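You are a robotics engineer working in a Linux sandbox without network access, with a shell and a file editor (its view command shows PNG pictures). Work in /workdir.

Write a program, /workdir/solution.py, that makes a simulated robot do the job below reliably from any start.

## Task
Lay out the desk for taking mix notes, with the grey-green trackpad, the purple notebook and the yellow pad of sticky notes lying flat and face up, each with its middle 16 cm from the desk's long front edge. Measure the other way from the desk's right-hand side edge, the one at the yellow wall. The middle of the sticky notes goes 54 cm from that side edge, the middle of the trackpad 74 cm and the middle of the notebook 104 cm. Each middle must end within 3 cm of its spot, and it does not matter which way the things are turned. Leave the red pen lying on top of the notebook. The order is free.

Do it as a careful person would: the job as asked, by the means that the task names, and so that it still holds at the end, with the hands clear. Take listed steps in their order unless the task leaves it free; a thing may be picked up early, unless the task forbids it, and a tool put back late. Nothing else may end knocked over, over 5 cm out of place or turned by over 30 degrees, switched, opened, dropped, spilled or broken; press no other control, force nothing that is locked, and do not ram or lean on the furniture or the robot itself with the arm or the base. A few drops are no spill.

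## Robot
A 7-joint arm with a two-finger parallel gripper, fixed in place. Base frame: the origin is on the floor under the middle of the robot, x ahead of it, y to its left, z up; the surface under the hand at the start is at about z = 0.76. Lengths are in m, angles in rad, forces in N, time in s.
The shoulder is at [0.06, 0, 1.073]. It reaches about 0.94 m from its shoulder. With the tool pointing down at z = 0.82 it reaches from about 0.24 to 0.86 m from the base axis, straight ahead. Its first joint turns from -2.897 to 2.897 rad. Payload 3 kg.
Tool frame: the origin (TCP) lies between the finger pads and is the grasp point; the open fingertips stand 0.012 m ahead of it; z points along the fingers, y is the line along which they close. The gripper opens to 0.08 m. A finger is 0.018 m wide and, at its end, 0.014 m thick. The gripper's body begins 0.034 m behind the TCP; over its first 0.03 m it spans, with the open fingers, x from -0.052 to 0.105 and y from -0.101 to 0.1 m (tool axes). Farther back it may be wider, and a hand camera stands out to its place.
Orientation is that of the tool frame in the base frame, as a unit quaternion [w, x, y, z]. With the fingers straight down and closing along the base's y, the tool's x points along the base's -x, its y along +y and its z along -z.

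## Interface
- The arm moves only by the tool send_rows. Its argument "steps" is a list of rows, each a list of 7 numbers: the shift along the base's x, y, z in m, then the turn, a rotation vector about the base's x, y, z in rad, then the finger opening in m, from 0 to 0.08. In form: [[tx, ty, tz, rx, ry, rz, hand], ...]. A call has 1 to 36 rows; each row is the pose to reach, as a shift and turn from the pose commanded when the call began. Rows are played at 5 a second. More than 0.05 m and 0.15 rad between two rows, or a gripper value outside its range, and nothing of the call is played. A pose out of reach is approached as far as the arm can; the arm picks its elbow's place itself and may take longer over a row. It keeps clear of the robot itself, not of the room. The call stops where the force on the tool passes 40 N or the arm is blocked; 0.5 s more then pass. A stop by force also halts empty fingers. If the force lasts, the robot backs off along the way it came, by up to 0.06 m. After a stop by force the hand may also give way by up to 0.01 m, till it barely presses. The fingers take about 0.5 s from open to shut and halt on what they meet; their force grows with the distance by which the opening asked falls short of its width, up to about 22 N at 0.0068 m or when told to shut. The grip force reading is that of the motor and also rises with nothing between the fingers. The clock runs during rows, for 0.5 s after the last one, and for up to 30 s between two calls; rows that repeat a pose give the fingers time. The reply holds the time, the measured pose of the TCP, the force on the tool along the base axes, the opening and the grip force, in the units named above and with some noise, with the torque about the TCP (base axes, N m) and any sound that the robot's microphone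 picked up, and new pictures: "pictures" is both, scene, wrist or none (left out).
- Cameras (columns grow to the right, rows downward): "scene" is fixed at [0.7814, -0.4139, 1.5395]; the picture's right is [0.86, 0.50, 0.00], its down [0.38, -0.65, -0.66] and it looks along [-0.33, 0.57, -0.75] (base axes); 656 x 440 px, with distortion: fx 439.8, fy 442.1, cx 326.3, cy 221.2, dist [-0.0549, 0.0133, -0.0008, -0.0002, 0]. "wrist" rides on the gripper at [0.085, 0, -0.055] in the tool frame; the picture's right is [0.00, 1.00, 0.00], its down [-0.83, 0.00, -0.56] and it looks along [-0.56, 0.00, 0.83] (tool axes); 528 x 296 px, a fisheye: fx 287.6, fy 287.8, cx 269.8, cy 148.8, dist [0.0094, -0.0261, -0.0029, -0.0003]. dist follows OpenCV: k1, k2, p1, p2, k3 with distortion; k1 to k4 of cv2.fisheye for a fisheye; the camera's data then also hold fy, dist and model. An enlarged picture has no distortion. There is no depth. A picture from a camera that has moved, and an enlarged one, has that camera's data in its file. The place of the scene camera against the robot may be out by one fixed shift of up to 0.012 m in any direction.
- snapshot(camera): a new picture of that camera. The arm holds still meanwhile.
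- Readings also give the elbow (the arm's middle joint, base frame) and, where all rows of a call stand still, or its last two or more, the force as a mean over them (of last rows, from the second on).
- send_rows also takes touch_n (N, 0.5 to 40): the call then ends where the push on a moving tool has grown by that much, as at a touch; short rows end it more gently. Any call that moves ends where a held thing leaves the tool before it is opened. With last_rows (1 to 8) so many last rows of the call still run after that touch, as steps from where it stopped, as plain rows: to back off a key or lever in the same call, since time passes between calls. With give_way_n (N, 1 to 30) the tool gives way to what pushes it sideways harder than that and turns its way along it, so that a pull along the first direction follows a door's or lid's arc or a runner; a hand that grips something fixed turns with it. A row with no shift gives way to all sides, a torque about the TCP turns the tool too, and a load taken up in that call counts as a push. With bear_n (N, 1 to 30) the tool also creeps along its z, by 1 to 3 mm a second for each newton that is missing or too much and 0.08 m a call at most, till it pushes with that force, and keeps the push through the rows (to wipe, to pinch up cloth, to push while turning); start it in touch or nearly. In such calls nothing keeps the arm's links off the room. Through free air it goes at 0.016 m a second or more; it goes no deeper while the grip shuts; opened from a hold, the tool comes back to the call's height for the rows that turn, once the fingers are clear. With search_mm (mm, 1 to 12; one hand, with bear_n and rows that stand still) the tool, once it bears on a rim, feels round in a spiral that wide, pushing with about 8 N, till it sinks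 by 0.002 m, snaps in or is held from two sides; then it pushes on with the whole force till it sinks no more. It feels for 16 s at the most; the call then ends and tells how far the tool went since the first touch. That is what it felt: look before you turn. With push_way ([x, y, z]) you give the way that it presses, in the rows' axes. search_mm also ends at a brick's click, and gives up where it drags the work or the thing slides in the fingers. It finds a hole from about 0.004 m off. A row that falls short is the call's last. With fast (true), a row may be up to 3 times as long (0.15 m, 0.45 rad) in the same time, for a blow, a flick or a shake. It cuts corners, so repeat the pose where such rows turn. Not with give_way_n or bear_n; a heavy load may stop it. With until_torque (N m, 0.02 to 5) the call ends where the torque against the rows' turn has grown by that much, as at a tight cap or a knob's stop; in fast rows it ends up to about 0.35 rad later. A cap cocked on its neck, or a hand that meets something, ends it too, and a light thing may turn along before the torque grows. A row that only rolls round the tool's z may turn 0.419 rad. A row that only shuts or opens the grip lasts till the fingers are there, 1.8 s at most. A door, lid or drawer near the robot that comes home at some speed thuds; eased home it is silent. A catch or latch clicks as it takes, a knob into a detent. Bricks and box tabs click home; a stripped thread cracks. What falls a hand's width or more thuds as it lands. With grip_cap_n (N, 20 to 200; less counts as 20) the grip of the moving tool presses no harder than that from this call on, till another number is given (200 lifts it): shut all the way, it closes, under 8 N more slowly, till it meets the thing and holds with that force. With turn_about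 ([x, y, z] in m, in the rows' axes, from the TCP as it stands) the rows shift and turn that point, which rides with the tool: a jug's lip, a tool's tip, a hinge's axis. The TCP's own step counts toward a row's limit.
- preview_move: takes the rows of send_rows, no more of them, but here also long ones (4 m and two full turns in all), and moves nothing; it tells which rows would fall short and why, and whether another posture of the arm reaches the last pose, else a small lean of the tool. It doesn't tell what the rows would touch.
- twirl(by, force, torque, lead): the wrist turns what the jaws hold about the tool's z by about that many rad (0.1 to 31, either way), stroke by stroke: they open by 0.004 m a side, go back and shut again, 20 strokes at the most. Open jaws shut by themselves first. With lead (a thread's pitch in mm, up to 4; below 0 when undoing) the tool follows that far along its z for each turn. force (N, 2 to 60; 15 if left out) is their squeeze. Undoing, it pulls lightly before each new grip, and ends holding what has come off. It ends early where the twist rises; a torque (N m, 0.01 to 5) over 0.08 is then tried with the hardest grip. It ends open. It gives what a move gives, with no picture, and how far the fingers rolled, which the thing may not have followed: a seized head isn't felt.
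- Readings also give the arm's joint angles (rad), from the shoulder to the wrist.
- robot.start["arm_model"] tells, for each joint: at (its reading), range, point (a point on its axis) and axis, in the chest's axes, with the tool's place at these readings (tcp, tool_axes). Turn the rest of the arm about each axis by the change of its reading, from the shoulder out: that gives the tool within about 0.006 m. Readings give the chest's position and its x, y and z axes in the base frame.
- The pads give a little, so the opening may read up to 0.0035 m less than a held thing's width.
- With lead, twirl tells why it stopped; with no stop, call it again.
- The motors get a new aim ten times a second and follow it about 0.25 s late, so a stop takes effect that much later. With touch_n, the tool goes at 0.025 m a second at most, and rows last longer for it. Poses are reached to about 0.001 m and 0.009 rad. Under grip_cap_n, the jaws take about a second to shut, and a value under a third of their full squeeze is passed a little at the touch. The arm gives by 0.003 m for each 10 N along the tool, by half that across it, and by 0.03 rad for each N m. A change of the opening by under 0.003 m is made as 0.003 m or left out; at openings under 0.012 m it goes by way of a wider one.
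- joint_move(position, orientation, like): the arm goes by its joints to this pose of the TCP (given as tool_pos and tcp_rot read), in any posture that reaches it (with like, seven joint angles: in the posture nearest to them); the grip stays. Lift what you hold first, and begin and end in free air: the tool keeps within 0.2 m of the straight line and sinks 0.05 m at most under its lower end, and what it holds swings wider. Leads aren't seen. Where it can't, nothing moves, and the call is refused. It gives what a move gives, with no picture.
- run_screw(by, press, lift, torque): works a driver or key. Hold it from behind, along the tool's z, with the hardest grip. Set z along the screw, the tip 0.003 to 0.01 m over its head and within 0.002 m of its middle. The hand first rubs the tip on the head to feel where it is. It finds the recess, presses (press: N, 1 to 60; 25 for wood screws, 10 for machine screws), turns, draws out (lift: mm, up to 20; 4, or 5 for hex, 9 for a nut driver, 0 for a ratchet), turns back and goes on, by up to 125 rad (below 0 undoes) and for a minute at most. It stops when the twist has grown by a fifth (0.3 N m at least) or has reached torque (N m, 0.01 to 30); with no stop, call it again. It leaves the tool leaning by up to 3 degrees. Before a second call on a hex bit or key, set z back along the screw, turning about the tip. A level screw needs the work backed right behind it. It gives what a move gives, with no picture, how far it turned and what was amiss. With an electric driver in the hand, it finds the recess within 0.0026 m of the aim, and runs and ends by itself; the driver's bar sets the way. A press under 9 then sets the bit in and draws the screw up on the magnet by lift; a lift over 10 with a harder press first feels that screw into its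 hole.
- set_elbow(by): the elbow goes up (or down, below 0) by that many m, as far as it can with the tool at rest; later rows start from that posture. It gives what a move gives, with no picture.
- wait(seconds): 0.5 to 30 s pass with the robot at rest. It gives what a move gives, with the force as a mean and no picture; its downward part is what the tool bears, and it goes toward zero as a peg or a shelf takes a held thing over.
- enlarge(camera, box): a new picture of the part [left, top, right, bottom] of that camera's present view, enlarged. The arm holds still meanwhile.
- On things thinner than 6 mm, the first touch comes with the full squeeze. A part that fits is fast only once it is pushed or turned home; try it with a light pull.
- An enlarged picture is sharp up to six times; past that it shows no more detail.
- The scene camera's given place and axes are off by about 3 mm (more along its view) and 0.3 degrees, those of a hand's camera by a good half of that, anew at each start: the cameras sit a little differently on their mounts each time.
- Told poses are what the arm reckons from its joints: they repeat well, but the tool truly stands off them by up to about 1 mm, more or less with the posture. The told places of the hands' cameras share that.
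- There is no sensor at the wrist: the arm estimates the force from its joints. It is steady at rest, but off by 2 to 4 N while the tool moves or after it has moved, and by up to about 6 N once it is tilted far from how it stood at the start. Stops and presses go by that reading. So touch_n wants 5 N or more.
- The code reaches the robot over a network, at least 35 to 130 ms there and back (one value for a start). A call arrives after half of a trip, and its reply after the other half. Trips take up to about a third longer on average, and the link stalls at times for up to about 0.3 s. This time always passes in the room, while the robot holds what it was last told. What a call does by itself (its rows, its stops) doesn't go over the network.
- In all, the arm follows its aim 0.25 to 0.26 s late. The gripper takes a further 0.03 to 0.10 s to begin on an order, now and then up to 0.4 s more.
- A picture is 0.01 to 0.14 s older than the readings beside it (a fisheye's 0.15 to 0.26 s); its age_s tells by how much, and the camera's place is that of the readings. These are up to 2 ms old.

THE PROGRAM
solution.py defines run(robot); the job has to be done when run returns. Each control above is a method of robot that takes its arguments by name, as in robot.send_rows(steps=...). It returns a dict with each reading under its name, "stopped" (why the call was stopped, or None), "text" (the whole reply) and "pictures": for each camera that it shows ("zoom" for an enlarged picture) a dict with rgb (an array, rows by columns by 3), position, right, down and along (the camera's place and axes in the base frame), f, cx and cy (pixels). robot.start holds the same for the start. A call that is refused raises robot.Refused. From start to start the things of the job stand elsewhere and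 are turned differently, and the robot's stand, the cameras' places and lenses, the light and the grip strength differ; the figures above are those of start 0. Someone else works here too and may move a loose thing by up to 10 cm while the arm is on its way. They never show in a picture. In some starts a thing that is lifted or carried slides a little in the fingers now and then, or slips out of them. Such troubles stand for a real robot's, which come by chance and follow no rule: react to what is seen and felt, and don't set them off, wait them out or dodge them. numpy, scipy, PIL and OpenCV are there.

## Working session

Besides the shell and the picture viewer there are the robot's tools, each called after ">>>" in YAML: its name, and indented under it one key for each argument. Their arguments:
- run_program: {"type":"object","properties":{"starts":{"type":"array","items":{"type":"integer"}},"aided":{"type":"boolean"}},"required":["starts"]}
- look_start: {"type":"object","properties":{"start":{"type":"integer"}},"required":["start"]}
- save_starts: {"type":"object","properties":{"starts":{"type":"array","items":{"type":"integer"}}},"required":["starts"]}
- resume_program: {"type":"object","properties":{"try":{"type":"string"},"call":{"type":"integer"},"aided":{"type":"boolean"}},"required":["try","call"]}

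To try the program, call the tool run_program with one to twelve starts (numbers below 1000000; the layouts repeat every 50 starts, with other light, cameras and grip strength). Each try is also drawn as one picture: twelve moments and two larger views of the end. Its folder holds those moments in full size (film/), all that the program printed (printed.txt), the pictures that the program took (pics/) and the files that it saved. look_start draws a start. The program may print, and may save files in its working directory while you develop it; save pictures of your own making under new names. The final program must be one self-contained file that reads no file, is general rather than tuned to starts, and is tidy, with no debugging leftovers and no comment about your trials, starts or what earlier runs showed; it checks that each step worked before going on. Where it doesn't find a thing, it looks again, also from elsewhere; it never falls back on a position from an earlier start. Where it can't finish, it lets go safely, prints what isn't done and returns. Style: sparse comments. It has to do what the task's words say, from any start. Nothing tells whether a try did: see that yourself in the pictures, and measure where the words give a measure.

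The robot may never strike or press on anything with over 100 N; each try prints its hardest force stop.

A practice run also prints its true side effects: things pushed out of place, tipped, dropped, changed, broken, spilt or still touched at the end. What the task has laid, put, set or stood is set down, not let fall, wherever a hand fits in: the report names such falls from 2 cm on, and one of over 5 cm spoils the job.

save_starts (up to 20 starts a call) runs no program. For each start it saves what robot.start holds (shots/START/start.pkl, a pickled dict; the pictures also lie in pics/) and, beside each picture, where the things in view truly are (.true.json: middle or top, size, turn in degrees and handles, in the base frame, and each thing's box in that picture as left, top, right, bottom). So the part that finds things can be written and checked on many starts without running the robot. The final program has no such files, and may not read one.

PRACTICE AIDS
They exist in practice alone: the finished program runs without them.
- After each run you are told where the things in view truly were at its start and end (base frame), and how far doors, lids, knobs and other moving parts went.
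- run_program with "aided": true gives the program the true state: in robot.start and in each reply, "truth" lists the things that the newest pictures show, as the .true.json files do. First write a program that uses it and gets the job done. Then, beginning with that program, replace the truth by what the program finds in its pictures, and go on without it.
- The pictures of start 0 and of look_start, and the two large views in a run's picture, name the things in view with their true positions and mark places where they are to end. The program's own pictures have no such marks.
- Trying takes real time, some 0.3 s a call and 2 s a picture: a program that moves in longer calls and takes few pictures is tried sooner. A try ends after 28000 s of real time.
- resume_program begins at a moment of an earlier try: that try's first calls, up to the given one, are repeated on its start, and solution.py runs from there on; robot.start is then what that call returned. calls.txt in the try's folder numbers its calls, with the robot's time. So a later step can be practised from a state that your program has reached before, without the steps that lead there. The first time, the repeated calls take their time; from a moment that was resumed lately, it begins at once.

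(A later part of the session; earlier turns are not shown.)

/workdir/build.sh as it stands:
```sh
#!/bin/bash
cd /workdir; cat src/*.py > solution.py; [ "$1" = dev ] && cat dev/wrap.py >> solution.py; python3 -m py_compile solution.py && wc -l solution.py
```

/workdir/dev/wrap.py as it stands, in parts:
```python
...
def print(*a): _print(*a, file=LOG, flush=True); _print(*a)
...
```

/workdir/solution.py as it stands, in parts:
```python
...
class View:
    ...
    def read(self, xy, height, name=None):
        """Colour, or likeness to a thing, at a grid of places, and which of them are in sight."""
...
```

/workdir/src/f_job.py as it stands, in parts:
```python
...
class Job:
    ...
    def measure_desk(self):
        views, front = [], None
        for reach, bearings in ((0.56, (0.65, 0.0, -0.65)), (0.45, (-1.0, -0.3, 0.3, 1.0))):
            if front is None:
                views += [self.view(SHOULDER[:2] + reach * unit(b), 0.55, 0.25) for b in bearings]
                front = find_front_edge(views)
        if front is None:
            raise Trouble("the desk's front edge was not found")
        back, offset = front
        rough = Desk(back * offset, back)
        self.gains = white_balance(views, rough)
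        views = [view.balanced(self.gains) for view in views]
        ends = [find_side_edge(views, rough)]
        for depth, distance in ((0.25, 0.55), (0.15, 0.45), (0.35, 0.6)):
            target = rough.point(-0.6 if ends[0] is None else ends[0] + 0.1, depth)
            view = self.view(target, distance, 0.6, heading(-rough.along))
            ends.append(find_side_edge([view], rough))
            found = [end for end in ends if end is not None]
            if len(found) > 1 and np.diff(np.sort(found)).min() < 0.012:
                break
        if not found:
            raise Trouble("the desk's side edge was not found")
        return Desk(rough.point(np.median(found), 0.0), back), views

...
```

```bash
cd /workdir && cat src/d_vision.py src/e_plan.py
```

```text
# ---------------------------------------------------------------- seeing

def ramp(value, low, high):
    return np.clip((value - low) / (high - low), 0, 1)


def chroma(rgb):
    """Log ratios of red and of blue to green."""
    log = np.log(rgb + 6)
    return log[..., 0] - log[..., 1], log[..., 2] - log[..., 1]


def likeness(name, rgb):
    """How much each pixel has the colour of the named thing, 0 to 1."""
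    r, b = chroma(rgb)
    bright = rgb[..., 1]  # strong light washes colours out
    if name in ("notebook", "ball"):
        gain = 1 + 1.5 * ramp(bright, 70, 150)
        return ramp(gain * r, 0.06, 0.22) * ramp(gain * b, 0.12, 0.34)
    if name == "trackpad":
        return (ramp(-(r + b) / 2, 0.04, 0.12) * ramp(-b, 0.06, 0.18)
                * ramp(b - r, -0.68, -0.56) * ramp(bright, 235, 215))
    if name == "sticky notes":
        yellow = r - b + 0.26 * ramp(bright, 140, 240)
        return ramp(yellow, 0.35, 0.5) * ramp(r, 0.32, 0.22) * ramp(b, -1.1, -0.9)
    if name == "pen":
        return (ramp(r, 0.3, 0.55) * ramp(b / (abs(r) + 0.01), 0.7, 0.4) * ramp(b, -0.5, -0.35)
                * ramp(rgb[..., 0] - bright, 12, 28))
    if name == "keyboard":
        frame = ramp(b - r, 0.2, 0.45) * ramp(r, 0.1, 0.0)
        return cv2.morphologyEx(frame, cv2.MORPH_CLOSE, np.ones((15, 15), np.uint8))
    if name == "wall":
        return ramp(r, 0.35, 0.55) * ramp(-b, 0.2, 0.35)
    if name == "floor":  # warmer than the desk by about the same step under any colour cast
        return ramp(0.5 * r - b, -0.4, 0.6)
    raise KeyError(name)


class View:
    """A wrist picture that can be read at any places in the room."""

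    def __init__(self, picture, pose, grip):
        self.picture = picture
        self.eye = np.asarray(picture["position"], float)
        self.rgb = cv2.GaussianBlur(picture["rgb"].astype(np.float32), (0, 0), 0.7)
        self.maps = {}
        hidden = np.zeros(self.rgb.shape[:2], np.uint8)
        shape = ((0, TIP), (0.015, TIP), (0, -0.006), (0.027, -0.022), (0.027, -0.034),
                 (0.01, -0.034))
        for side in (1, -1):
            finger = [(x, side * (grip / 2 + y), z) for x in (-0.011, 0.011) for y, z in shape]
            outline = np.stack(self.project(pose.pos + pose.rot.apply(finger)), -1)
            cv2.fillConvexPoly(hidden, cv2.convexHull(outline.astype(np.int32)), 1)
        self.clear = 1 - cv2.dilate(hidden, np.ones((17, 17), np.uint8))

    def project(self, points):
        camera = self.picture
        x, y, z = ((points - self.eye) @ np.asarray(camera[k]) for k in ("right", "down", "along"))
        radius = np.hypot(x, y) + 1e-9
        angle = np.minimum(np.arctan2(radius, z), 1.4)
        bent = angle * np.polyval([*camera["dist"][::-1], 1.0], angle ** 2) / radius
        return camera["cx"] + camera["f"] * bent * x, camera["cy"] + camera["fy"] * bent * y

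    def overlooks(self, box):
        return length(self.eye[:2] - box.centre) < 1.35 * (self.eye[2] - DESK_Z)

    def balanced(self, gains):
        self.rgb, self.maps = self.rgb * np.float32(gains), {}
        return self

    def read(self, xy, height, name=None):
        """Colour, or likeness to a thing, at a grid of places, and which of them are in sight."""
        if name and name not in self.maps:
            self.maps[name] = likeness(name, self.rgb)
        points = np.concatenate([xy, np.full((*xy.shape[:-1], 1), DESK_Z + height)], -1)
        x, y = (c.astype(np.float32) for c in self.project(points))
        image = self.maps[name] if name else self.rgb
        return (cv2.remap(image, x, y, cv2.INTER_LINEAR, borderMode=cv2.BORDER_REPLICATE),
                cv2.remap(self.clear, x, y, cv2.INTER_NEAREST) > 0)


def grid(origin, first, firsts, second, seconds):
    return (origin + np.multiply.outer(firsts, first)[:, None]
            + np.multiply.outer(seconds, second)[None])


def colour_map(views, name, xy, height):
    """Mean likeness over the views, and where any of them saw."""
    total = count = 0.0
    for view in views:
        like, seen = view.read(xy, height, name)
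        total, count = total + like * seen, count + seen
    return total / np.maximum(count, 1), count > 0


def best_step(profiles, width):
    """Index and size of the largest fall in each row."""
    kernel = np.r_[np.ones(width), 0.0, -np.ones(width)] / width
    falls = ndimage.correlate1d(profiles, kernel, axis=-1, mode="nearest")
    return falls.argmax(-1), falls.max(-1)


def find_front_edge(views):
    """Unit normal into the desk and offset of its front edge, or None."""
    span = np.arange(-0.9, 0.9, 0.006)
    xy = grid(np.zeros(2), unit(0), span[span > -0.1], unit(np.pi / 2), span)
    floor, seen = colour_map(views, "floor", xy, 0.0)
    seen = ndimage.minimum_filter(seen, 9)
    slopes = np.stack(np.gradient(ndimage.gaussian_filter(floor, 2)), -1)[seen]
    slopes /= np.maximum(np.linalg.norm(slopes, axis=1, keepdims=True), 0.04)
    found = []
    for angle in np.radians(np.arange(-75, 75.1, 1.0)):
        bins = np.clip(xy[seen] @ unit(angle) / 0.006, 0, 150).astype(int)
        score = ndimage.uniform_filter1d(np.bincount(bins, -slopes @ unit(angle), 151), 5)[30:125]
        found.append((score.max(), angle, (score.argmax() + 30) * 0.006))
    _, angle, offset = max(found)
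    for reach in (0.05, 0.02):
        normal, across = unit(angle), np.arange(-reach, reach, 0.001)
        marks = []
        for view in views:
            # from before the edge the desk's front face would pass for its top
            if view.eye[:2] @ normal < offset - 0.01:
                continue
            along = view.eye[:2] @ left_of(normal) + np.arange(-0.55, 0.55, 0.002)
            xy = grid(offset * normal, left_of(normal), along, normal, across)
            rgb, seen = view.read(xy, 0.0)
            index, size = best_step(likeness("floor", cv2.blur(rgb, (1, 9))), 8)
            good = np.flatnonzero(seen.all(1) & (size > 0.06))[::4]
            marks += list(xy[good, index[good]])
        if len(marks) < 30:
            return None
        marks = np.array(marks)
        fit = least_squares(lambda p: marks @ unit(p[0]) - p[1], [angle, offset],
                            loss="cauchy", f_scale=reach / 10)
        angle, offset = fit.x
    return (unit(angle), offset) if (abs(fit.fun) < 0.004).sum() >= 30 else None


def find_side_edge(views, desk):
    """Where the desk ends at the yellow wall, measured along it, or None."""
    u, v = np.arange(-1.3, 0.5, 0.002), np.arange(0.03, 0.6, 0.005)
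    xy = grid(desk.corner, desk.back, v, desk.along, u)
    ends = []
    for view in views:
        wall, seen = view.read(xy, 0.0, "wall")
        index, size = best_step(wall, 20)
        good = ndimage.minimum_filter1d(seen, 21, axis=1)[np.arange(len(v)), index] & (size > 0.6)
        # the wall's colour bleeds into the dark desk; its brightness ends more sharply
        red = view.read(xy, 0.0)[0][..., 0]
        falls = ndimage.correlate1d(red, [1, 1, 1, 0, -1, -1, -1], axis=1)
        falls[abs(u - u[index, None] + 0.004) > 0.016] = -np.inf
        ends += list(u[falls.argmax(1)[good]])
    # things on the desk hide the edge and so seem to lie beyond it: take the nearest line
    ends = np.sort(ends)[::-1]
    for end in ends:
        close = ends[(ends <= end) & (ends > end - 0.007)]
        if len(close) >= 12:
            return float(np.median(ends[abs(ends - np.median(close)) < 0.006]))
    return None


def white_balance(views, desk):
    """Gains that make the desk's top grey, near its origin."""
    xy = grid(desk.corner, desk.along, np.arange(-0.2, 0.75, 0.01),
              desk.back, np.arange(0.03, 0.33, 0.01))
    r, b = chroma(np.vstack([rgb[seen] for rgb, seen in (view.read(xy, 0.0) for view in views)]))
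    return np.exp([-np.median(r), 0.0, -np.median(b)])


def find_synth(view, desk):
    """The synthesiser, from the front of its white keys, or None."""
    u, v = np.arange(0.5, 1.2, 0.004), np.arange(0.7, 0.3, -0.001)
    rgb, seen = view.read(grid(desk.corner, desk.along, u, desk.back, v), SYNTH[2] - 0.008)
    white = rgb.min(-1)
    index, size = best_step(white / np.percentile(white, 85), 8)
    seen = ndimage.minimum_filter1d(seen, 25, axis=1)[np.arange(len(u)), index]
    fronts = v[index[seen & (size > 0.45)]]
    if len(fronts) < 25 or (abs(fronts - np.median(fronts)) < 0.005).mean() < 0.6:
        return None
    return Box(desk.point(1.0, np.median(fronts) + SYNTH[0] / 2), heading(desk.back), SYNTH)


def match_box(views, name, xy, size, angles, allowed):
    """Score and place of the best patch of the thing's colour with other colours round it."""
    like, seen = colour_map(views, name, xy, size[2])
    votes = ((like - 0.25) * seen).astype(np.float32)
    cell, ring = length(xy[1, 0] - xy[0, 0]), 0.014
    count = int(np.hypot(size[0] / 2 + ring, size[1] / 2 + ring) / cell) + 1
    steps = np.arange(-count, count + 1)
    patch = grid(np.zeros(2), xy[1, 0] - xy[0, 0], steps, xy[0, 1] - xy[0, 0], steps)
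    best = (-np.inf, None)
    for angle in angles:
        out = Box(np.zeros(2), angle, size).outside(patch)
        body = ramp(out, cell / 2, -cell / 2)
        inner, outer = body * (out > -ring), ramp(out, 0.0, 0.005) * (out < ring)
        kernel = 0.5 * body / body.sum() + inner / inner.sum() - outer / outer.sum()
        score = cv2.filter2D(votes, -1, kernel.astype(np.float32), borderType=cv2.BORDER_CONSTANT)
        at = np.unravel_index((score * allowed).argmax(), score.shape)
        if score[at] > best[0]:
            best = (float(score[at]), Box(xy[at], float(angle), size))
    return best


def edge_marks(view, name, box, reach):
    """For each side, the places where the thing's colour ends, and how many could be seen."""
    across = np.arange(-reach, reach, 0.0005)
    found = []
    for normal, offset, half in box.sides():
        middle = box.centre + offset * normal
        along = np.arange(-max(half - 0.008, 0.001), max(half - 0.008, 0.001), 0.001)
        xy = grid(middle, left_of(normal), along, normal, across)
        faces_eye = (view.eye[:2] - middle) @ normal > 0
        like, seen = view.read(xy, box.top - faces_eye * min(box.size[2] / 2, 0.005), name)
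        index, size = best_step(cv2.blur(like, (1, 7)), 8)
        good = np.flatnonzero(seen.all(1) & (size > 0.2))
        found.append((xy[good, index[good]], int(seen.all(1).sum())))
    return found


def still_there(view, name, box):
    """Whether the thing has its outline at the box, as far as the view shows it."""
    if name == "pen":
        box = Box(box.centre - PEN_OFFSET * unit(box.angle), box.angle, PEN_BARREL, box.base)
    reach = 0.012 if name == "notebook" else 0.008
    counts = np.array([(len(marks), seen) for marks, seen in edge_marks(view, name, box, reach)])
    return all(seen < 25 or good > 0.4 * seen for good, seen in counts.reshape(2, 2, 2).sum(1))


def fit_outline(view, name, box):
    """The box moved onto the edges seen in one view, or None if too few are seen."""
    for reach in (0.014, 0.008):
        marks = [marks[::3] for marks, _ in edge_marks(view, name, box, reach)]
        sides = np.repeat(np.arange(4), [len(m) for m in marks])
        if np.bincount(sides // 2, minlength=2).min() < 6:
            return None
        marks = np.vstack(marks)
        turns = np.array([0, np.pi, np.pi / 2, -np.pi / 2])[sides]

        def misfit(p):
            off = ((marks - p[:2]) * unit(p[2] + turns).T).sum(1) - box.half[sides // 2] - p[3]
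            return np.r_[off, 2 * p[3]]

        p = least_squares(misfit, [*box.centre, box.angle, 0.0], loss="soft_l1", f_scale=0.001).x
        box = Box(p[:2], float(p[2]), box.size)
    return box if still_there(view, name, box) else None


def fit_pen(view, barrel):
    """The whole pen from its red barrel; a metal ring and the dark grip lie toward the point."""
    along, across = np.arange(-0.11, 0.11, 0.001), np.arange(-0.014, 0.0141, 0.001)
    centre, angle = barrel.centre, barrel.angle
    for _ in range(3):
        xy = grid(centre, unit(angle), along, left_of(unit(angle)), across)
        rgb, seen = view.read(xy, barrel.top)
        weight = likeness("pen", rgb) * seen * (abs(along) < 0.06)[:, None]
        width = weight.sum(1)
        rows = np.flatnonzero(width > 0.4 * np.median(width[abs(along) < 0.035]) + 0.5)
        if len(rows) < 45 or not seen[rows[0] - 4:rows[-1] + 5, len(across) // 2].all():
            return None
        slope, shift = np.polyfit(along[rows], weight[rows] @ across / width[rows], 1)
        middle = along[rows[[0, -1]]].mean()
        centre = centre + middle * unit(angle) + (shift + slope * middle) * left_of(unit(angle))
        angle += np.arctan(slope)
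    shade = np.log(rgb.sum(-1) + 20)
    flanks = shade[:, :4].mean(1, keepdims=True), shade[:, -4:].mean(1, keepdims=True)
    core = shade[:, abs(across) < 0.0045]
    ridge = np.maximum(core - np.maximum(*flanks), np.minimum(*flanks) - core).clip(0).max(1)
    ridge = np.minimum(ridge, 0.5) * seen.all(1)
    red = chroma(rgb)[0][:, abs(across) < 0.003].mean(1)
    ring = ndimage.median_filter(red, 15) - red
    ahead, behind = (ridge[abs(side * along - 0.074) < 0.02].mean()
                     + 2 * ring[abs(side * along - 0.009) < 0.003].max() for side in (1, -1))
    if behind > ahead:
        angle += np.pi
    return Box(centre + PEN_OFFSET * unit(angle), float(wrap(angle)), SIZE["pen"], barrel.base)


def find_thing(views, name, desk, known, near=None):
    """The named thing, anywhere on the desk's front part or round a given place, or None."""
    size = PEN_BARREL if name == "pen" else SIZE[name]
    cell = 0.003 if name == "pen" else 0.004
    angles = np.arange(0, np.pi, 0.08)
    if name in ("keyboard", "ball"):
        angles = heading(desk.along) + np.arange(-0.2, 0.21, 0.05)
    if near is None:
        u, v = np.arange(0.36, 1.65, cell), np.arange(-0.05, 0.56, cell)
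    else:
        reach = size[0] / 2 + 0.14
        u, v = (np.arange(c - reach, c + reach, cell) for c in desk.measure(near))
    xy = grid(desk.corner, desk.along, u, desk.back, v)
    allowed = 1
    if name == "ball" and "notebook" in known:  # both are purple
        allowed = known["notebook"].outside(xy) > 0.1
    score, box = match_box(views, name, xy, size, angles, allowed)
    if score < (0.4 if name == "keyboard" else 0.55):
        return None
    if name == "pen":
        box.base = max([thing.top for other, thing in known.items()
                        if other != name and thing.outside(box.centre) < 0], default=0.0)
    for view in sorted(views, key=lambda view: length(view.eye[:2] - box.centre)):
        fitted = fit_pen(view, box) if name == "pen" else fit_outline(view, name, box)
        if fitted is not None:
            return fitted
    return None

# ---------------------------------------------------------------- planning

@dataclass
class Move:
    """Poses from the first contact to the last, the finger opening, and the way to let off."""
< truncated lines 312-318 >
...ts(grip):
    """Points on the fingers, the body and the camera, in the tool frame."""
    finger = ((0.0, 0.005, 0.0145), (0.004, 0.009, 0.0145), (0.01, 0.009, 0.0145),
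              (0.018, 0.009, 0.0145), (0.027, 0.009, 0.021), (0.036, 0.009, 0.026))
    body = ((0.046, 0.018), (0.058, 0.026), (0.08, 0.033))
    points = [(a * wide, side * (grip / 2 + b * thick), rise) for (rise, wide, thick), a, b, side
              in product(finger, (-1, 0, 1), (0, 0.5, 1), (1, -1))]
    points += [(a * wide, y, rise) for (rise, wide), a, y
               in product(body, (-1, 0, 1), np.linspace(-0.102, 0.102, 19))]
    camera = ((-0.055, 0.06), (-0.042, 0.06), (-0.03, 0.06), (0.045, 0.07), (0.06, 0.07),
              (0.073, 0.073), (0.085, 0.066), (0.096, 0.059), (0.105, 0.07))
    points += [(x, y, rise) for (x, rise), y in product(camera, (-0.016, 0.0, 0.016))]
    return np.array(points) * [1, 1, -1] + [0, 0, TIP]


def hand_at(pose, grip):
    return pose.pos + pose.rot.apply(hand_points(grip))


def stance(xy, height, yaw, pitch, roll, grip):
    """The pose with the fingertips round xy, the lowest of them this high over the desk."""
    lean = pitch * unit(yaw) + roll * left_of(unit(yaw))
    pose = Pose(np.zeros(3), wrist_yaw(yaw, xy), lean)
    tip = pose.rot.apply([0.0, 0.0, TIP])
    return pose.shifted(xy - tip[:2], DESK_Z + height - hand_at(pose, grip)[:, 2].min())


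def beside(box, normal, xy, standoff, yaw, pitch, roll, grip):
    """The pose with the fingers just off one side of a box, level with xy along that side."""
    pose = stance(xy, 0.0, yaw, pitch, roll, grip)
    points = hand_at(pose, grip)
    low = points[points[:, 2] < DESK_Z + box.top + 0.005, :2]
    return pose.shifted((standoff - ((low - xy) @ normal).min()) * normal)


class Layout:
    """What is known of the desk, and the moves that it allows."""

    def __init__(self, desk):
        self.desk = desk
        self.things = {}
        self.synth = None

    def goal(self, name):
        return self.desk.point(SIDE_GAP[name], FRONT_GAP)

    def miss(self, name):
        return length(self.things[name].centre - self.goal(name))

    def done(self, name, tolerance=CLOSE):
        if name not in self.things:
            return False
        if name != "pen":
            return self.miss(name) < tolerance
        pen, notebook = self.things["pen"], self.things.get("notebook")
        return notebook is not None and length(pen.centre - notebook.centre) < 0.022 + tolerance

    def obstacles(self, *but):
        boxes = {**self.things, "synth": self.synth}
        if "ball" in boxes:
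            boxes["ball"] = Box(boxes["ball"].centre, heading(self.desk.back), TRACKBALL)
        return {name: box for name, box in boxes.items() if name not in but}

    def clearance(self, points, *but):
        gaps = [box.distance(points).min() for box in self.obstacles(*but).values()]
        if "ball" in self.things:
            ball = [*self.things["ball"].centre, DESK_Z + BALL_HEIGHT]
            gaps.append(np.linalg.norm(points - ball, axis=-1).min() - BALL_RADIUS)
        return min(gaps)

    def passable(self, poses, grip, margin, *but):
        """Whether the hand reaches these poses and clears all but the named things between."""
        if not all(pose.in_reach() and pose.shifted(z=HOVER).in_reach() for pose in poses):
            return False
        for start, end in zip(poses, poses[1:] or poses):
            shares = np.linspace(0, 1, int(length(end.pos - start.pos) / 0.008) + 2)
            points = hand_at(start, grip) + np.outer(shares, end.pos - start.pos)[:, None]
            if self.clearance(points, *but) < margin:
                return False
        return True

    def load(self, name):
        """The thing and whatever rides on it."""
        pen = self.things.get("pen")
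        return {name, "pen"} if pen and self.things[name].outside(pen.centre) < 0 else {name}

    def pen_is_against(self, name):
        box = self.things[name]
        return ("pen" in set(self.things) - self.load(name)
                and box.gap(self.things["pen"], box.centre) < 0.6 * ROOM)

    def workable(self, name, poses, grip):
        return (self.passable(poses[:1], grip, 0.005, name)
                and self.passable(poses, grip, 0.005, *self.load(name)))

    def free(self, name, centres, *but):
        """Whether the thing could pass these places without closing in on others or the edge."""
        box = self.things[name]
        depth = self.desk.measure(box.centre)[1]
        free = self.desk.measure(centres)[..., 1] > min(0.07, depth - 0.002)
        for other in self.obstacles(*self.load(name), *but).values():
            now = box.gap(other, box.centre)
            least = min(0.01, now - 0.002) if now > 0.006 else now - 0.006
            free &= box.gap(other, centres) > least
        return free

    def places(self, round_about):
        steps = np.arange(-0.45, 0.451, 0.01)
        return grid(round_about, self.desk.along, steps,
                    self.desk.back, steps[abs(steps) < 0.205]).reshape(-1, 2)

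    def in_line(self, name, point, places, *but):
        shares = np.linspace(0, 1, 30)[:, None, None]
        return self.free(name, point + shares * (places - point), *but).all(0)

    def route(self, name, aim, *but):
        """The shortest free way for the thing with one bend at most, or None."""
        start = self.things[name].centre
        if self.in_line(name, start, aim[None], *but)[0]:
            return [aim]
        bends = self.places(aim)[::2]
        bends = bends[self.in_line(name, start, bends, *but) & self.in_line(name, aim, bends, *but)]
        if not len(bends):
            return None
        return [min(bends, key=lambda bend: length(bend - start) + length(bend - aim)), aim]

    def work_zones(self, name):
        """Where the fingers must still get at other things."""
        return [replace(box, size=(0.04, 0.012)) if other == "pen" else box
                for other, box in self.things.items()
                if other in {"pen", "trackpad"} - self.load(name) and not self.done(other, GOOD)]

    def way_home(self, name):
        """The way to its spot, or as near as leaves room for other work; None if it is there."""
        box, goal = self.things[name], self.goal(name)
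        zones = self.work_zones(name)
        crowding = any(box.gap(zone, box.centre) < 0.6 * ROOM for zone in zones)
        limit = max(0.83 if crowding else 0.75, length(goal - SHOULDER[:2]) + 0.02)
        places = self.places(goal)
        places = places[(np.linalg.norm(places - SHOULDER[:2], axis=1) < limit)
                        & (self.desk.measure(places)[:, 1] > 0.095) & self.free(name, places)]
        for zone in zones:
            places = places[box.gap(zone, places) > ROOM]
        if not len(places):
            return None
        places = places[np.argsort(np.linalg.norm(places - goal, axis=1))]
        way = (self.route(name, places[0])
               or list(places[self.in_line(name, box.centre, places)][:1]))
        if not way or length(way[-1] - box.centre) < CLOSE:
            return None
        left = length(way[-1] - goal)
        return way if crowding or left < CLOSE or self.miss(name) - left > 0.025 else None

    def plan_drag(self, name, way, grip):
        """Two fingertips on the thing's top, as near its middle as the arm reaches."""
        box = self.things[name]
        shifts = [np.zeros(2), *(corner - box.centre for corner in way)]
        shifts[-1] = shifts[-1] + 0.004 * unit(heading(shifts[-1] - shifts[-2]))  # the arm gives
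        if grip == 0:  # under shut fingers it swings round, so it is only fetched nearer
            shifts = [shifts[0], shifts[1] * min(1.0, 0.08 / length(shifts[1]))]
        steps = np.arange(-0.09, 0.091, 0.01)
        spots = grid(box.centre, box.axes[0], steps, box.axes[1], steps).reshape(-1, 2)
        spots = spots[(box.outside(spots) < -0.015) & (self.desk.measure(spots)[:, 1] > 0.04)]
        turns = (0.0, 0.4, -0.4, 0.8, -0.8, 1.2, -1.2, 1.6)
        for spot, pitch, turn in sorted(
                product(spots, (0.0, 0.2, 0.35, 0.44), turns),
                key=lambda o: length(o[0] - box.centre) + 0.08 * o[1] + 0.01 * abs(o[2])):
            yaw = azimuth(spot) + turn
            spread = (grip / 2 + 0.02) * left_of(unit(yaw))
            if max(box.outside(spot + spread), box.outside(spot - spread)) > 0:
                continue
            pose = stance(spot, box.top - PRESS, yaw, pitch, 0.0, grip)
            poses = [pose.shifted(shift) for shift in shifts]
            if self.workable(name, poses, grip):
                return Move(poses, grip)
        return None

    def plan_push(self, name, aim):
        """Fingers behind an edge: spread ones steer best, shut ones fit into a narrow gap."""
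        box = self.things[name]
        to_aim = aim - box.centre
        for grip, slant, longest, aside in ((0.06, 0.3, 0.16, 0.0), (0.03, 0.15, 0.08, 0.0),
                                            (0.0, 0.0, 0.04, 0.0), (0.0, 0.0, 0.03, 0.02),
                                            (0.0, 0.0, 0.024, 0.04), (0.0, 0.0, 0.024, 0.058)):
            options = []
            for normal, offset, half in box.sides():
                way = unit(heading(-normal)
                           + np.clip(wrap(heading(to_aim) - heading(-normal)), -slant, slant))
                travels = np.arange(0.002, min(to_aim @ way, longest), 0.002)
                free = self.free(name, box.centre + np.outer(travels, way))
                travel = 0.002 * free.cumprod().sum()
                if travel >= min(0.02, 0.5 * length(to_aim)) and half > grip / 2 + aside + 0.015:
                    middle = box.centre + offset * normal
                    options += [(travel, way, normal, middle + shift * left_of(normal))
                                for shift in {aside, -aside}]
            for travel, way, normal, xy in sorted(options, key=lambda option: -option[0]):
                yaws = [heading(normal), heading(-normal)] + [heading(self.desk.back)] * (grip == 0)
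                rolls = (0.0,) if grip else (0.0, 0.1, -0.1, 0.18, -0.18)
                # with the tips leading, the fingers meet the side below its upper edge
                leans = (-0.12, 0.0, 0.2, 0.35)
                for standoff, lean, roll, yaw in product((0.008, 0.004), leans, rolls, yaws):
                    pitch = lean * np.sign(unit(yaw) @ normal)
                    pose = beside(box, normal, xy, standoff, yaw, pitch, roll, grip)
                    touch = pose.shifted(-standoff * normal)
                    poses = [pose, touch, touch.shifted(travel * way)]
                    if self.workable(name, poses, grip):
                        return Move(poses, grip, 0.004 * normal)
        return None

    def plan_pry(self):
        """Where no finger fits behind the trackpad, swing one side forward about the other."""
        box = self.things["trackpad"]
        to_goal = unit(heading(self.goal("trackpad") - box.centre))
        options = []
        for normal, offset, half in box.sides():
            ahead = left_of(normal) * np.sign(left_of(normal) @ to_goal)
            if ahead @ to_goal < 0.7:
                continue
            xy = box.centre + offset * normal + (half - 0.032) * ahead
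            for pitch, yaw in product((0.0, -0.1), (heading(-normal), heading(normal))):
                roll = 0.21 * np.sign(-ahead @ left_of(unit(yaw)))
                pose = beside(box, normal, xy, 0.002, yaw, pitch, roll, 0.0)
                # the gap is barely a finger wide: come down before it and slide in
                mouth, pressed = pose.shifted(0.06 * ahead), pose.shifted(-0.007 * normal)
                poses = [mouth.shifted(-0.006 * normal), mouth, pose,
                         pressed, pressed.shifted(0.075 * (ahead - 0.35 * normal))]
                if self.passable(poses, 0.0, 0.0, "trackpad"):
                    room = self.clearance(hand_at(pose, 0.0), "trackpad", "ball") + 0.03 * pitch
                    options.append((room, Move(poses, 0.0, 0.004 * normal)))
        return max(options, key=lambda option: option[0])[1] if options else None

    def pen_holds(self):
        """Places along the pen to take it, and the level that it lies on there."""
        pen = self.things["pen"]
        under = [box for box in self.obstacles("pen", "ball", "synth").values()
                 if pen.gap(box, pen.centre) < -0.01]
        for shift in (0.0, -0.02, 0.02, -0.04, 0.04):
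            point = pen.centre + shift * unit(pen.angle)
            yield shift, max([box.top for box in under if box.outside(point) < 0.012], default=0.0)

    def plan_carry(self, aim, height, angle):
        """Take the pen round the devices and lay it down, turned to the angle if the arm can."""
        pen = self.things["pen"]
        way = [pen.centre, *(self.route("pen", aim, "notebook", "sticky notes") or [aim])]
        yaws = sorted((pen.angle, pen.angle + np.pi),
                      key=lambda yaw: abs(wrap(yaw - azimuth(pen.centre))))
        for (grip, margin), (shift, level), pitch, share, yaw in product(
                ((0.036, 0.005), (0.024, 0.002)), self.pen_holds(), (0.0, 0.2, -0.2, 0.35, -0.35),
                (1.0, 0.5, 0.0), yaws):
            turn = share * wrap(angle - pen.angle, np.pi)
            start, end = pen.centre + shift * unit(pen.angle), aim + shift * unit(pen.angle + turn)
            pick = stance(start, level + SKIM, yaw, pitch, 0.0, grip)
            place = stance(end, height + SKIM, yaw + turn, pitch, 0.0, grip)
            place.yaw = pick.yaw + turn
            lifted = [pick.shifted(corner - pen.centre, CARRY - level) for corner in way]
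            poses = [pick, *lifted, place.shifted(z=CARRY - height), place]
            under = [name for name, box in self.things.items() if box.top == level]
            if (self.passable([pick], grip, margin, "pen", *under)
                    and self.passable(poses[1:], 0.012, 0.002, "pen", "notebook")):
                return Move(poses, grip)
        return None

    def plan_pen(self):
        """Lay the pen along the notebook; failing that, put it out of the notebook's way."""
        pen, notebook = self.things["pen"], self.things["notebook"]
        move = self.plan_carry(notebook.centre, notebook.top, notebook.angle)
        if move or self.done("notebook", GOOD):
            return move
        places = self.places(pen.centre)
        places = places[self.free("pen", places)]
        stops = [replace(notebook, centre=centre)
                 for centre in np.linspace(notebook.centre, self.goal("notebook"), 6)]
        for box in (*stops, *self.obstacles("pen").values()):
            places = places[pen.gap(box, places) > ROOM]
        aim = min(places, key=lambda place: length(place - pen.centre), default=pen.centre)
        return self.plan_carry(aim, 0.0, pen.angle) if length(aim - pen.centre) > 0.015 else None
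```

```bash
cd /workdir/dev && python - <<'E'
from ed import sub
import inspect, ed
print(inspect.getsource(ed))
E
cd /workdir && python - <<'E'
p='src/f_job.py'
s=open(p).read()
a='''            found = [end for end in ends if end is not None]
            if len(found) > 1 and np.diff(np.sort(found)).min() < 0.012:
                break
'''
b='''            found = sorted(end for end in ends if end is not None)
            if len(found) > 1 and np.diff(found).min() < 0.012:
                found = found[np.diff(found).argmin():][:2]  # the two that agree
                break
'''
assert s.count(a)==1
open(p,'w').write(s.replace(a,b))
E
./build.sh && python -c "import ast;ast.parse(open('solution.py').read())" && grep -n "DEBUG\|truth" solution.py; wc -l solution.py
```

```text
def sub(f,a,b):
    f='/workdir/'+f; s=open(f).read(); assert s.count(a)==1,(f,a,s.count(a)); open(f,'w').write(s.replace(a,b))

1084 solution.py
1084 solution.py
```

>>> run_program:
  starts: [179,153,171,162,208,215]

```text
start 179: the program ran to its end; ended at 244 s after 146 calls; force stops 1, the hardest at 40 N; side effects: none; picture: runs/030_start179/film.png
truly, at the start (base frame, m): trackpad middle [0.788, 0.165, 0.765], turned -90.0 degrees; desk front top [0.52, 0.42, 0.76], turned -90.0 degrees; notebook middle [0.563, 0.706, 0.766], turned -90.0 degrees; pen middle [0.497, 0.276, 0.765], turned -37.0 degrees; sticky notes middle [0.61, -0.08, 0.765], turned -90.0 degrees
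truly, at the end (base frame, m): trackpad middle [0.523, 0.17, 0.765], turned -110.0 degrees; desk front top [0.52, 0.42, 0.76], turned -90.0 degrees; notebook middle [0.519, 0.468, 0.766], turned -90.0 degrees; pen middle [0.517, 0.464, 0.778], turned 0.0 degrees; sticky notes middle [0.519, -0.028, 0.765], turned -90.0 degrees; menu click button middle [0.71, -0.029, 0.776], slid to -0.0 (shut 0.0, open 0.001); main click button middle [0.707, 0.033, 0.776], slid to -0.0 (shut 0.0, open 0.001); trackpad click plate middle [0.521, 0.17, 0.768], slid to -0.0 (shut 0.0, open 0.001); trackball ball middle [0.753, 0.005, 0.795], turned -90.0 degrees; trackball middle [0.748, 0.002, 0.776], turned -88.0 degrees; cassette middle [0.56, -0.29, 0.766], turned -102.0 degrees; cassette middle [0.44, -0.28, 0.766], turned -83.0 degrees; backup drive middle [0.7, -0.325, 0.765], turned -82.0 degrees; treble b key middle [0.893, 0.115, 0.817], turned to -0.0 degrees (shut 0.0, open 3.0); highest c key middle [0.902, 0.094, 0.817], turned to -0.0 degrees (shut 0.0, open 3.0); treble a key middle [0.892, 0.139, 0.817], turned to -0.0 degrees (shut 0.0, open 3.0)
truly, parts that move: tape rewind key slides from 0 (shut) to 3 (open) mm: -0 at the start, -0 to -0 on the way, -0 at the end; cassette lid turns from 0 (shut) to 100 (open) degrees: 0.3 at the start, 0.3 to 0.3 on the way, 0.3 at the end; tape play key slides from 0 (shut) to 3 (open) mm: -0 at the start, -0 to -0 on the way, -0 at the end; copy button slides from 0 (shut) to 2 (open) mm: -0 at the start, -0 to -0 on the way, -0 at the end; tape eject key turns from 0 (shut) to 12 (open) degrees: -0 at the start, -0 to -0 on the way, -0 at the end; tape stop key slides from 0 (shut) to 3 (open) mm: -0 at the start, -0 to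 -0 on the way, -0 at the end; treble e key turns from 0 (shut) to 3 (open) degrees: -0 at the start, -0 to -0 on the way, -0 at the end; treble d key turns from 0 (shut) to 3 (open) degrees: -0 at the start, -0 to -0 on the way, -0 at the end
Notebook: someone may have moved the notebook.
The desk is laid out.

start 153: the program ran to its end; ended at 273 s after 175 calls; force stops 0; side effects: none; picture: runs/030_start153/film.png
truly, at the start (base frame, m): trackpad middle [0.788, 0.165, 0.765], turned -90.0 degrees; desk front top [0.52, 0.42, 0.76], turned -90.0 degrees; notebook middle [0.561, 0.658, 0.766], turned -90.0 degrees; pen middle [0.528, 0.386, 0.765], turned -120.0 degrees; sticky notes middle [0.61, -0.08, 0.765], turned -90.0 degrees; cassette middle [0.44, -0.28, 0.766], turned -83.0 degrees; cassette middle [0.56, -0.29, 0.766], turned -102.0 degrees; tape rewind key middle [0.408, -0.428, 0.81], slid to -0.0 (shut 0.0, open 0.003); menu click button middle [0.71, -0.029, 0.776], slid to -0.0 (shut 0.0, open 0.001); cassette lid middle [0.502, -0.472, 0.815], turned to 0.3 degrees (shut 0.0, open 100.0); tape play key middle [0.408, -0.472, 0.81], slid to -0.0 (shut 0.0, open 0.003); backup drive middle [0.7, -0.325, 0.765], turned -82.0 degrees; main click button middle [0.707, 0.033, 0.776], slid to -0.0 (shut 0.0, open 0.001); trackball ball middle [0.753, 0.005, 0.795], turned -90.0 degrees; cassette player middle [0.512, -0.472, 0.787], turned -90.0 degrees; trackball middle [0.748, 0.002, 0.776], turned -88.0 degrees
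truly, at the end (base frame, m): trackpad middle [0.52, 0.168, 0.765], turned -108.0 degrees; desk front top [0.52, 0.42, 0.76], turned -90.0 degrees; notebook middle [0.52, 0.467, 0.766], turned -90.0 degrees; pen middle [0.522, 0.465, 0.779], turned -180.0 degrees; sticky notes middle [0.518, -0.03, 0.765], turned -90.0 degrees; menu click button middle [0.71, -0.029, 0.776], slid to -0.0 (shut 0.0, open 0.001); main click button middle [0.707, 0.033, 0.776], slid to -0.0 (shut 0.0, open 0.001); trackpad click plate middle [0.518, 0.169, 0.768], slid to -0.0 (shut 0.0, open 0.001); trackball ball middle [0.753, 0.005, 0.795], turned -90.0 degrees; trackball middle [0.748, 0.002, 0.776], turned -88.0 degrees; cassette middle [0.56, -0.29, 0.766], turned -102.0 degrees; cassette middle [0.44, -0.28, 0.766], turned -83.0 degrees; backup drive middle [0.7, -0.325, 0.765], turned -82.0 degrees; treble b key middle [0.893, 0.115, 0.817], turned to -0.0 degrees (shut 0.0, open 3.0); highest c key middle [0.902, 0.094, 0.817], turned to -0.0 degrees (shut 0.0, open 3.0); treble a key middle [0.892, 0.139, 0.817], turned to -0.0 degrees (shut 0.0, open 3.0)
truly, parts that move: tape rewind key slides from 0 (shut) to 3 (open) mm: -0 at the start, -0 to -0 on the way, -0 at the end; menu click button slides from 0 (shut) to 1 (open) mm: -0 at the start, -0 to -0 on the way, -0 at the end; cassette lid turns from 0 (shut) to 100 (open) degrees: 0.3 at the start, 0.3 to 0.3 on the way, 0.3 at the end; tape play key slides from 0 (shut) to 3 (open) mm: -0 at the start, -0 to -0 on the way, -0 at the end; main click button slides from 0 (shut) to 1 (open) mm: -0 at the start, -0 to -0 on the way, -0 at the end; treble e key turns from 0 (shut) to 3 (open) degrees: -0 at the start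, -0 to -0 on the way, -0 at the end; treble d key turns from 0 (shut) to 3 (open) degrees: -0 at the start, -0 to -0 on the way, -0 at the end; treble f key turns from 0 (shut) to 3 (open) degrees: -0 at the start, -0 to -0 on the way, -0 at the end
Notebook: someone may have moved the pen.
The desk is laid out.

start 171: the program ran to its end; ended at 192 s after 119 calls; force stops 0; side effects: none; picture: runs/030_start171/film.png
truly, at the start (base frame, m): trackpad middle [0.646, 0.144, 0.765], turned -90.0 degrees; desk front top [0.52, 0.32, 0.76], turned -90.0 degrees; notebook middle [0.515, 0.606, 0.766], turned -90.0 degrees; pen middle [0.436, 0.307, 0.765], turned -180.0 degrees; sticky notes middle [0.61, -0.18, 0.765], turned -90.0 degrees; trackpad click plate middle [0.644, 0.144, 0.768], slid to -0.0 (shut 0.0, open 0.001); second control key middle [0.736, 0.303, 0.767], slid to -0.0 (shut 0.0, open 0.001); menu key middle [0.736, 0.328, 0.767], slid to -0.0 (shut 0.0, open 0.001); second alt key middle [0.736, 0.351, 0.767], slid to -0.0 (shut 0.0, open 0.001); left arrow key middle [0.737, 0.276, 0.767], slid to -0.0 (shut 0.0, open 0.001); down arrow key middle [0.737, 0.258, 0.767], slid to -0.0 (shut 0.0, open 0.001); right arrow key middle [0.737, 0.24, 0.767], slid to -0.0 (shut 0.0, open 0.001); second shift key middle [0.754, 0.315, 0.767], slid to -0.0 (shut 0.0, open 0.001); keypad zero key middle [0.738, 0.208, 0.767], slid to -0.0 (shut 0.0, open 0.001); slash key middle [0.754, 0.349, 0.767], slid to -0.0 (shut 0.0, open 0.001); space bar middle [0.735, 0.426, 0.767], slid to -0.0 (shut 0.0, open 0.001)
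truly, at the end (base frame, m): trackpad middle [0.521, 0.074, 0.765], turned -91.0 degrees; desk front top [0.52, 0.32, 0.76], turned -90.0 degrees; notebook middle [0.521, 0.375, 0.766], turned -90.0 degrees; pen middle [0.523, 0.373, 0.778], turned 180.0 degrees; sticky notes middle [0.518, -0.125, 0.765], turned -90.0 degrees; menu click button middle [0.71, -0.129, 0.776], slid to -0.0 (shut 0.0, open 0.001); main click button middle [0.707, -0.067, 0.776], slid to -0.0 (shut 0.0, open 0.001); trackpad click plate middle [0.519, 0.074, 0.768], slid to -0.0 (shut 0.0, open 0.001); trackball ball middle [0.753, -0.095, 0.795], turned -90.0 degrees; trackball middle [0.748, -0.098, 0.776], turned -88.0 degrees; cassette middle [0.44, -0.38, 0.766], turned -83.0 degrees; cassette middle [0.56, -0.39, 0.766], turned -102.0 degrees; backup drive middle [0.7, -0.425, 0.765], turned -82.0 degrees; keypad enter key middle [0.738, 0.162, 0.767], slid to -0.0 (shut 0.0, open 0.001); treble b key middle [0.893, 0.015, 0.817], turned to -0.0 degrees (shut 0.0, open 3.0); keypad tab key middle [0.756, 0.163, 0.767], slid to -0.0 (shut 0.0, open 0.001)
truly, parts that move: trackpad click plate slides from 0 (shut) to 1 (open) mm: -0 at the start, -0 to -0 on the way, -0 at the end; second control key slides from 0 (shut) to 1 (open) mm: -0 at the start, -0 to -0 on the way, -0 at the end; menu key slides from 0 (shut) to 1 (open) mm: -0 at the start, -0 to -0 on the way, -0 at the end; second alt key slides from 0 (shut) to 1 (open) mm: -0 at the start, -0 to -0 on the way, -0 at the end; left arrow key slides from 0 (shut) to 1 (open) mm: -0 at the start, -0 to -0 on the way, -0 at the end; down arrow key slides from 0 (shut) to 1 (open) mm: -0 at the start, -0 to -0 on the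 way, -0 at the end; right arrow key slides from 0 (shut) to 1 (open) mm: -0 at the start, -0 to -0 on the way, -0 at the end; second shift key slides from 0 (shut) to 1 (open) mm: -0 at the start, -0 to -0 on the way, -0 at the end
The desk is laid out.

start 162: the program ran to its end; ended at 259 s after 159 calls; force stops 0; side effects: none; picture: runs/030_start162/film.png
truly, at the start (base frame, m): trackpad middle [0.638, -0.405, 0.765], turned -135.0 degrees; desk front top [0.629, -0.035, 0.76], turned -135.0 degrees; notebook middle [0.687, -0.074, 0.766], turned -135.0 degrees; pen middle [0.626, -0.169, 0.765], turned -37.0 degrees; sticky notes middle [0.339, -0.453, 0.765], turned -135.0 degrees
truly, at the end (base frame, m): trackpad middle [0.456, -0.212, 0.765], turned -155.0 degrees; desk front top [0.629, -0.035, 0.76], turned -135.0 degrees; notebook middle [0.67, 0.01, 0.766], turned -135.0 degrees; pen middle [0.667, 0.008, 0.777], turned -45.0 degrees; sticky notes middle [0.317, -0.349, 0.765], turned -135.0 degrees; menu click button middle [0.446, -0.487, 0.776], slid to -0.0 (shut 0.0, open 0.001); main click button middle [0.487, -0.441, 0.776], slid to -0.0 (shut 0.0, open 0.001); trackpad click plate middle [0.455, -0.21, 0.768], slid to -0.0 (shut 0.0, open 0.001); trackball ball middle [0.501, -0.493, 0.795], turned -135.0 degrees; trackball middle [0.495, -0.492, 0.776], turned -133.0 degrees; cassette middle [0.156, -0.566, 0.766], turned -147.0 degrees; cassette middle [0.078, -0.474, 0.766], turned -128.0 degrees; backup drive middle [0.23, -0.689, 0.765], turned -127.0 degrees; treble b key middle [0.677, -0.515, 0.817], turned to -0.0 degrees (shut 0.0, open 3.0); highest c key middle [0.669, -0.536, 0.817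], turned to -0.0 degrees (shut 0.0, open 3.0); keypad enter key middle [0.688, -0.278, 0.767], slid to -0.0 (shut 0.0, open 0.001)
truly, parts that move: copy button slides from 0 (shut) to 2 (open) mm: -0 at the start, -0 to -0 on the way, -0 at the end; cassette lid turns from 0 (shut) to 100 (open) degrees: 0.3 at the start, 0.3 to 0.3 on the way, 0.3 at the end; menu click button slides from 0 (shut) to 1 (open) mm: -0 at the start, -0 to -0 on the way, -0 at the end; tape rewind key slides from 0 (shut) to 3 (open) mm: -0 at the start, -0 to -0 on the way, -0 at the end; treble d key turns from 0 (shut) to 3 (open) degrees: -0 at the start, -0 to -0 on the way, -0 at the end; treble e key turns from 0 (shut) to 3 (open) degrees: -0 at the start, -0 to -0 on the way, -0 at the end; treble c key turns from 0 (shut) to 3 (open) degrees: -0 at the start, -0 to -0 on the way, -0 at the end; treble f key turns from 0 (shut) to 3 (open) degrees: -0 at the start, -0 to -0 on the way, -0 at the end
Pen: someone may have moved the pen.
Notebook: someone may have moved the notebook.
Trackpad: someone may have moved the sticky notes.
The desk is laid out.

start 208: the program ran to its end; ended at 305 s after 184 calls; force stops 0; side effects: none; picture: runs/030_start208/film.png
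truly, at the start (base frame, m): trackpad middle [0.688, 0.426, 0.765], turned -45.0 degrees; desk front top [0.318, 0.417, 0.76], turned -45.0 degrees; notebook middle [0.164, 0.75, 0.766], turned -45.0 degrees; pen middle [0.342, 0.441, 0.765], turned 105.0 degrees; sticky notes middle [0.706, 0.136, 0.765], turned 123.0 degrees; keypad enter key middle [0.584, 0.46, 0.767], slid to -0.0 (shut 0.0, open 0.001); keypad full-stop key middle [0.571, 0.473, 0.767], slid to -0.0 (shut 0.0, open 0.001); keypad zero key middle [0.551, 0.492, 0.767], slid to -0.0 (shut 0.0, open 0.001); keypad tab key middle [0.597, 0.473, 0.767], slid to -0.0 (shut 0.0, open 0.001); keypad three key middle [0.583, 0.486, 0.767], slid to -0.0 (shut 0.0, open 0.001); keypad two key middle [0.57, 0.499, 0.767], slid to -0.0 (shut 0.0, open 0.001); right arrow key middle [0.528, 0.514, 0.767], slid to -0.0 (shut 0.0, open 0.001); keypad one key middle [0.557, 0.511, 0.767], slid to -0.0 (shut 0.0, open 0.001); keypad equals key middle [0.609, 0.486, 0.768], slid to -0.0 (shut 0.0, open 0.001); main click button middle [0.724, 0.275, 0.776], slid to -0.0 (shut 0.0, open 0.001); down arrow key middle [0.515, 0.527, 0.767], slid to -0.0 (shut 0.0, open 0.001)
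truly, at the end (base frame, m): trackpad middle [0.49, 0.245, 0.765], turned -65.0 degrees; desk front top [0.318, 0.417, 0.76], turned -45.0 degrees; notebook middle [0.278, 0.458, 0.766], turned -45.0 degrees; pen middle [0.282, 0.454, 0.778], turned 45.0 degrees; sticky notes middle [0.633, 0.105, 0.765], turned 123.0 degrees; menu click button middle [0.77, 0.234, 0.776], slid to -0.0 (shut 0.0, open 0.001); main click button middle [0.724, 0.275, 0.776], slid to -0.0 (shut 0.0, open 0.001); trackpad click plate middle [0.489, 0.244, 0.768], slid to -0.0 (shut 0.0, open 0.001); trackball ball middle [0.776, 0.289, 0.795], turned -45.0 degrees; trackball middle [0.775, 0.283, 0.776], turned -43.0 degrees; cassette middle [0.757, -0.134, 0.766], turned -38.0 degrees; cassette middle [0.849, -0.057, 0.766], turned -57.0 degrees; backup drive middle [0.972, 0.018, 0.765], turned -37.0 degrees; treble b key middle [0.797, 0.465, 0.817], turned to -0.0 degrees (shut 0.0, open 3.0); highest c key middle [0.819, 0.456, 0.817], turned to -0.0 degrees (shut 0.0, open 3.0); keypad enter key middle [0.562, 0.475, 0.767], slid to -0.0 (shut 0.0, open 0.001)
truly, parts that move: keypad enter key slides from 0 (shut) to 1 (open) mm: -0 at the start, -0 to -0 on the way, -0 at the end; keypad full-stop key slides from 0 (shut) to 1 (open) mm: -0 at the start, -0 to -0 on the way, -0 at the end; keypad zero key slides from 0 (shut) to 1 (open) mm: -0 at the start, -0 to -0 on the way, -0 at the end; keypad tab key slides from 0 (shut) to 1 (open) mm: -0 at the start, -0 to -0 on the way, -0 at the end; keypad three key slides from 0 (shut) to 1 (open) mm: -0 at the start, -0 to -0 on the way, -0 at the end; keypad two key slides from 0 (shut) to 1 (open) mm: -0 at the start, -0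 to -0 on the way, -0 at the end; right arrow key slides from 0 (shut) to 1 (open) mm: -0 at the start, -0 to -0 on the way, -0 at the end; keypad one key slides from 0 (shut) to 1 (open) mm: -0 at the start, -0 to -0 on the way, -0 at the end
Pen: someone may have moved the pen.
Trackpad: someone may have moved the sticky notes.
The desk is laid out.

start 215: the program ran to its end; ended at 177 s after 106 calls; force stops 0; side effects: none; picture: runs/030_start215/film.png
truly, at the start (base frame, m): trackpad middle [0.557, 0.217, 0.765], turned -90.0 degrees; desk front top [0.47, 0.37, 0.76], turned -90.0 degrees; notebook middle [0.466, 0.634, 0.766], turned -90.0 degrees; pen middle [0.403, 0.158, 0.765], turned 124.0 degrees; sticky notes middle [0.548, -0.05, 0.765], turned 86.0 degrees; trackpad click plate middle [0.555, 0.217, 0.768], slid to -0.0 (shut 0.0, open 0.001); keypad enter key middle [0.688, 0.212, 0.767], slid to -0.0 (shut 0.0, open 0.001); keypad full-stop key middle [0.688, 0.231, 0.767], slid to -0.0 (shut 0.0, open 0.001); keypad zero key middle [0.688, 0.258, 0.767], slid to -0.0 (shut 0.0, open 0.001); right arrow key middle [0.687, 0.29, 0.767], slid to -0.0 (shut 0.0, open 0.001); keypad tab key middle [0.706, 0.213, 0.767], slid to -0.0 (shut 0.0, open 0.001); keypad three key middle [0.706, 0.231, 0.767], slid to -0.0 (shut 0.0, open 0.001); keypad two key middle [0.706, 0.249, 0.767], slid to -0.0 (shut 0.0, open 0.001); down arrow key middle [0.687, 0.308, 0.767], slid to -0.0 (shut 0.0, open 0.001); keypad one key middle [0.706, 0.267, 0.767], slid to -0.0 (shut 0.0, open 0.001); left arrow key middle [0.687, 0.326, 0.767], slid to -0.0 (shut 0.0, open 0.001)
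truly, at the end (base frame, m): trackpad middle [0.473, 0.126, 0.765], turned -90.0 degrees; desk front top [0.47, 0.37, 0.76], turned -90.0 degrees; notebook middle [0.47, 0.425, 0.766], turned -90.0 degrees; pen middle [0.475, 0.427, 0.778], turned -180.0 degrees; sticky notes middle [0.467, -0.077, 0.765], turned 86.0 degrees; menu click button middle [0.66, -0.079, 0.776], slid to -0.0 (shut 0.0, open 0.001); main click button middle [0.657, -0.017, 0.776], slid to -0.0 (shut 0.0, open 0.001); trackpad click plate middle [0.471, 0.126, 0.768], slid to -0.0 (shut 0.0, open 0.001); trackball ball middle [0.703, -0.045, 0.795], turned -90.0 degrees; trackball middle [0.698, -0.048, 0.776], turned -88.0 degrees; cassette middle [0.51, -0.34, 0.766], turned -102.0 degrees; cassette middle [0.39, -0.33, 0.766], turned -83.0 degrees; backup drive middle [0.65, -0.375, 0.765], turned -82.0 degrees; keypad enter key middle [0.688, 0.212, 0.767], slid to -0.0 (shut 0.0, open 0.001); treble b key middle [0.843, 0.065, 0.817], turned to -0.0 degrees (shut 0.0, open 3.0); highest c key middle [0.852, 0.044, 0.817], turned to -0.0 degrees (shut 0.0, open 3.0)
truly, parts that move: trackpad click plate slides from 0 (shut) to 1 (open) mm: -0 at the start, -0 to -0 on the way, -0 at the end; keypad enter key slides from 0 (shut) to 1 (open) mm: -0 at the start, -0 to -0 on the way, -0 at the end; keypad full-stop key slides from 0 (shut) to 1 (open) mm: -0 at the start, -0 to -0 on the way, -0 at the end; keypad zero key slides from 0 (shut) to 1 (open) mm: -0 at the start, -0 to -0 on the way, -0 at the end; right arrow key slides from 0 (shut) to 1 (open) mm: -0 at the start, -0 to -0 on the way, -0 at the end; keypad tab key slides from 0 (shut) to 1 (open) mm: -0 at the start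, -0 to -0 on the way, -0 at the end; keypad three key slides from 0 (shut) to 1 (open) mm: -0 at the start, -0 to -0 on the way, -0 at the end; keypad two key slides from 0 (shut) to 1 (open) mm: -0 at the start, -0 to -0 on the way, -0 at the end
The desk is laid out.
```

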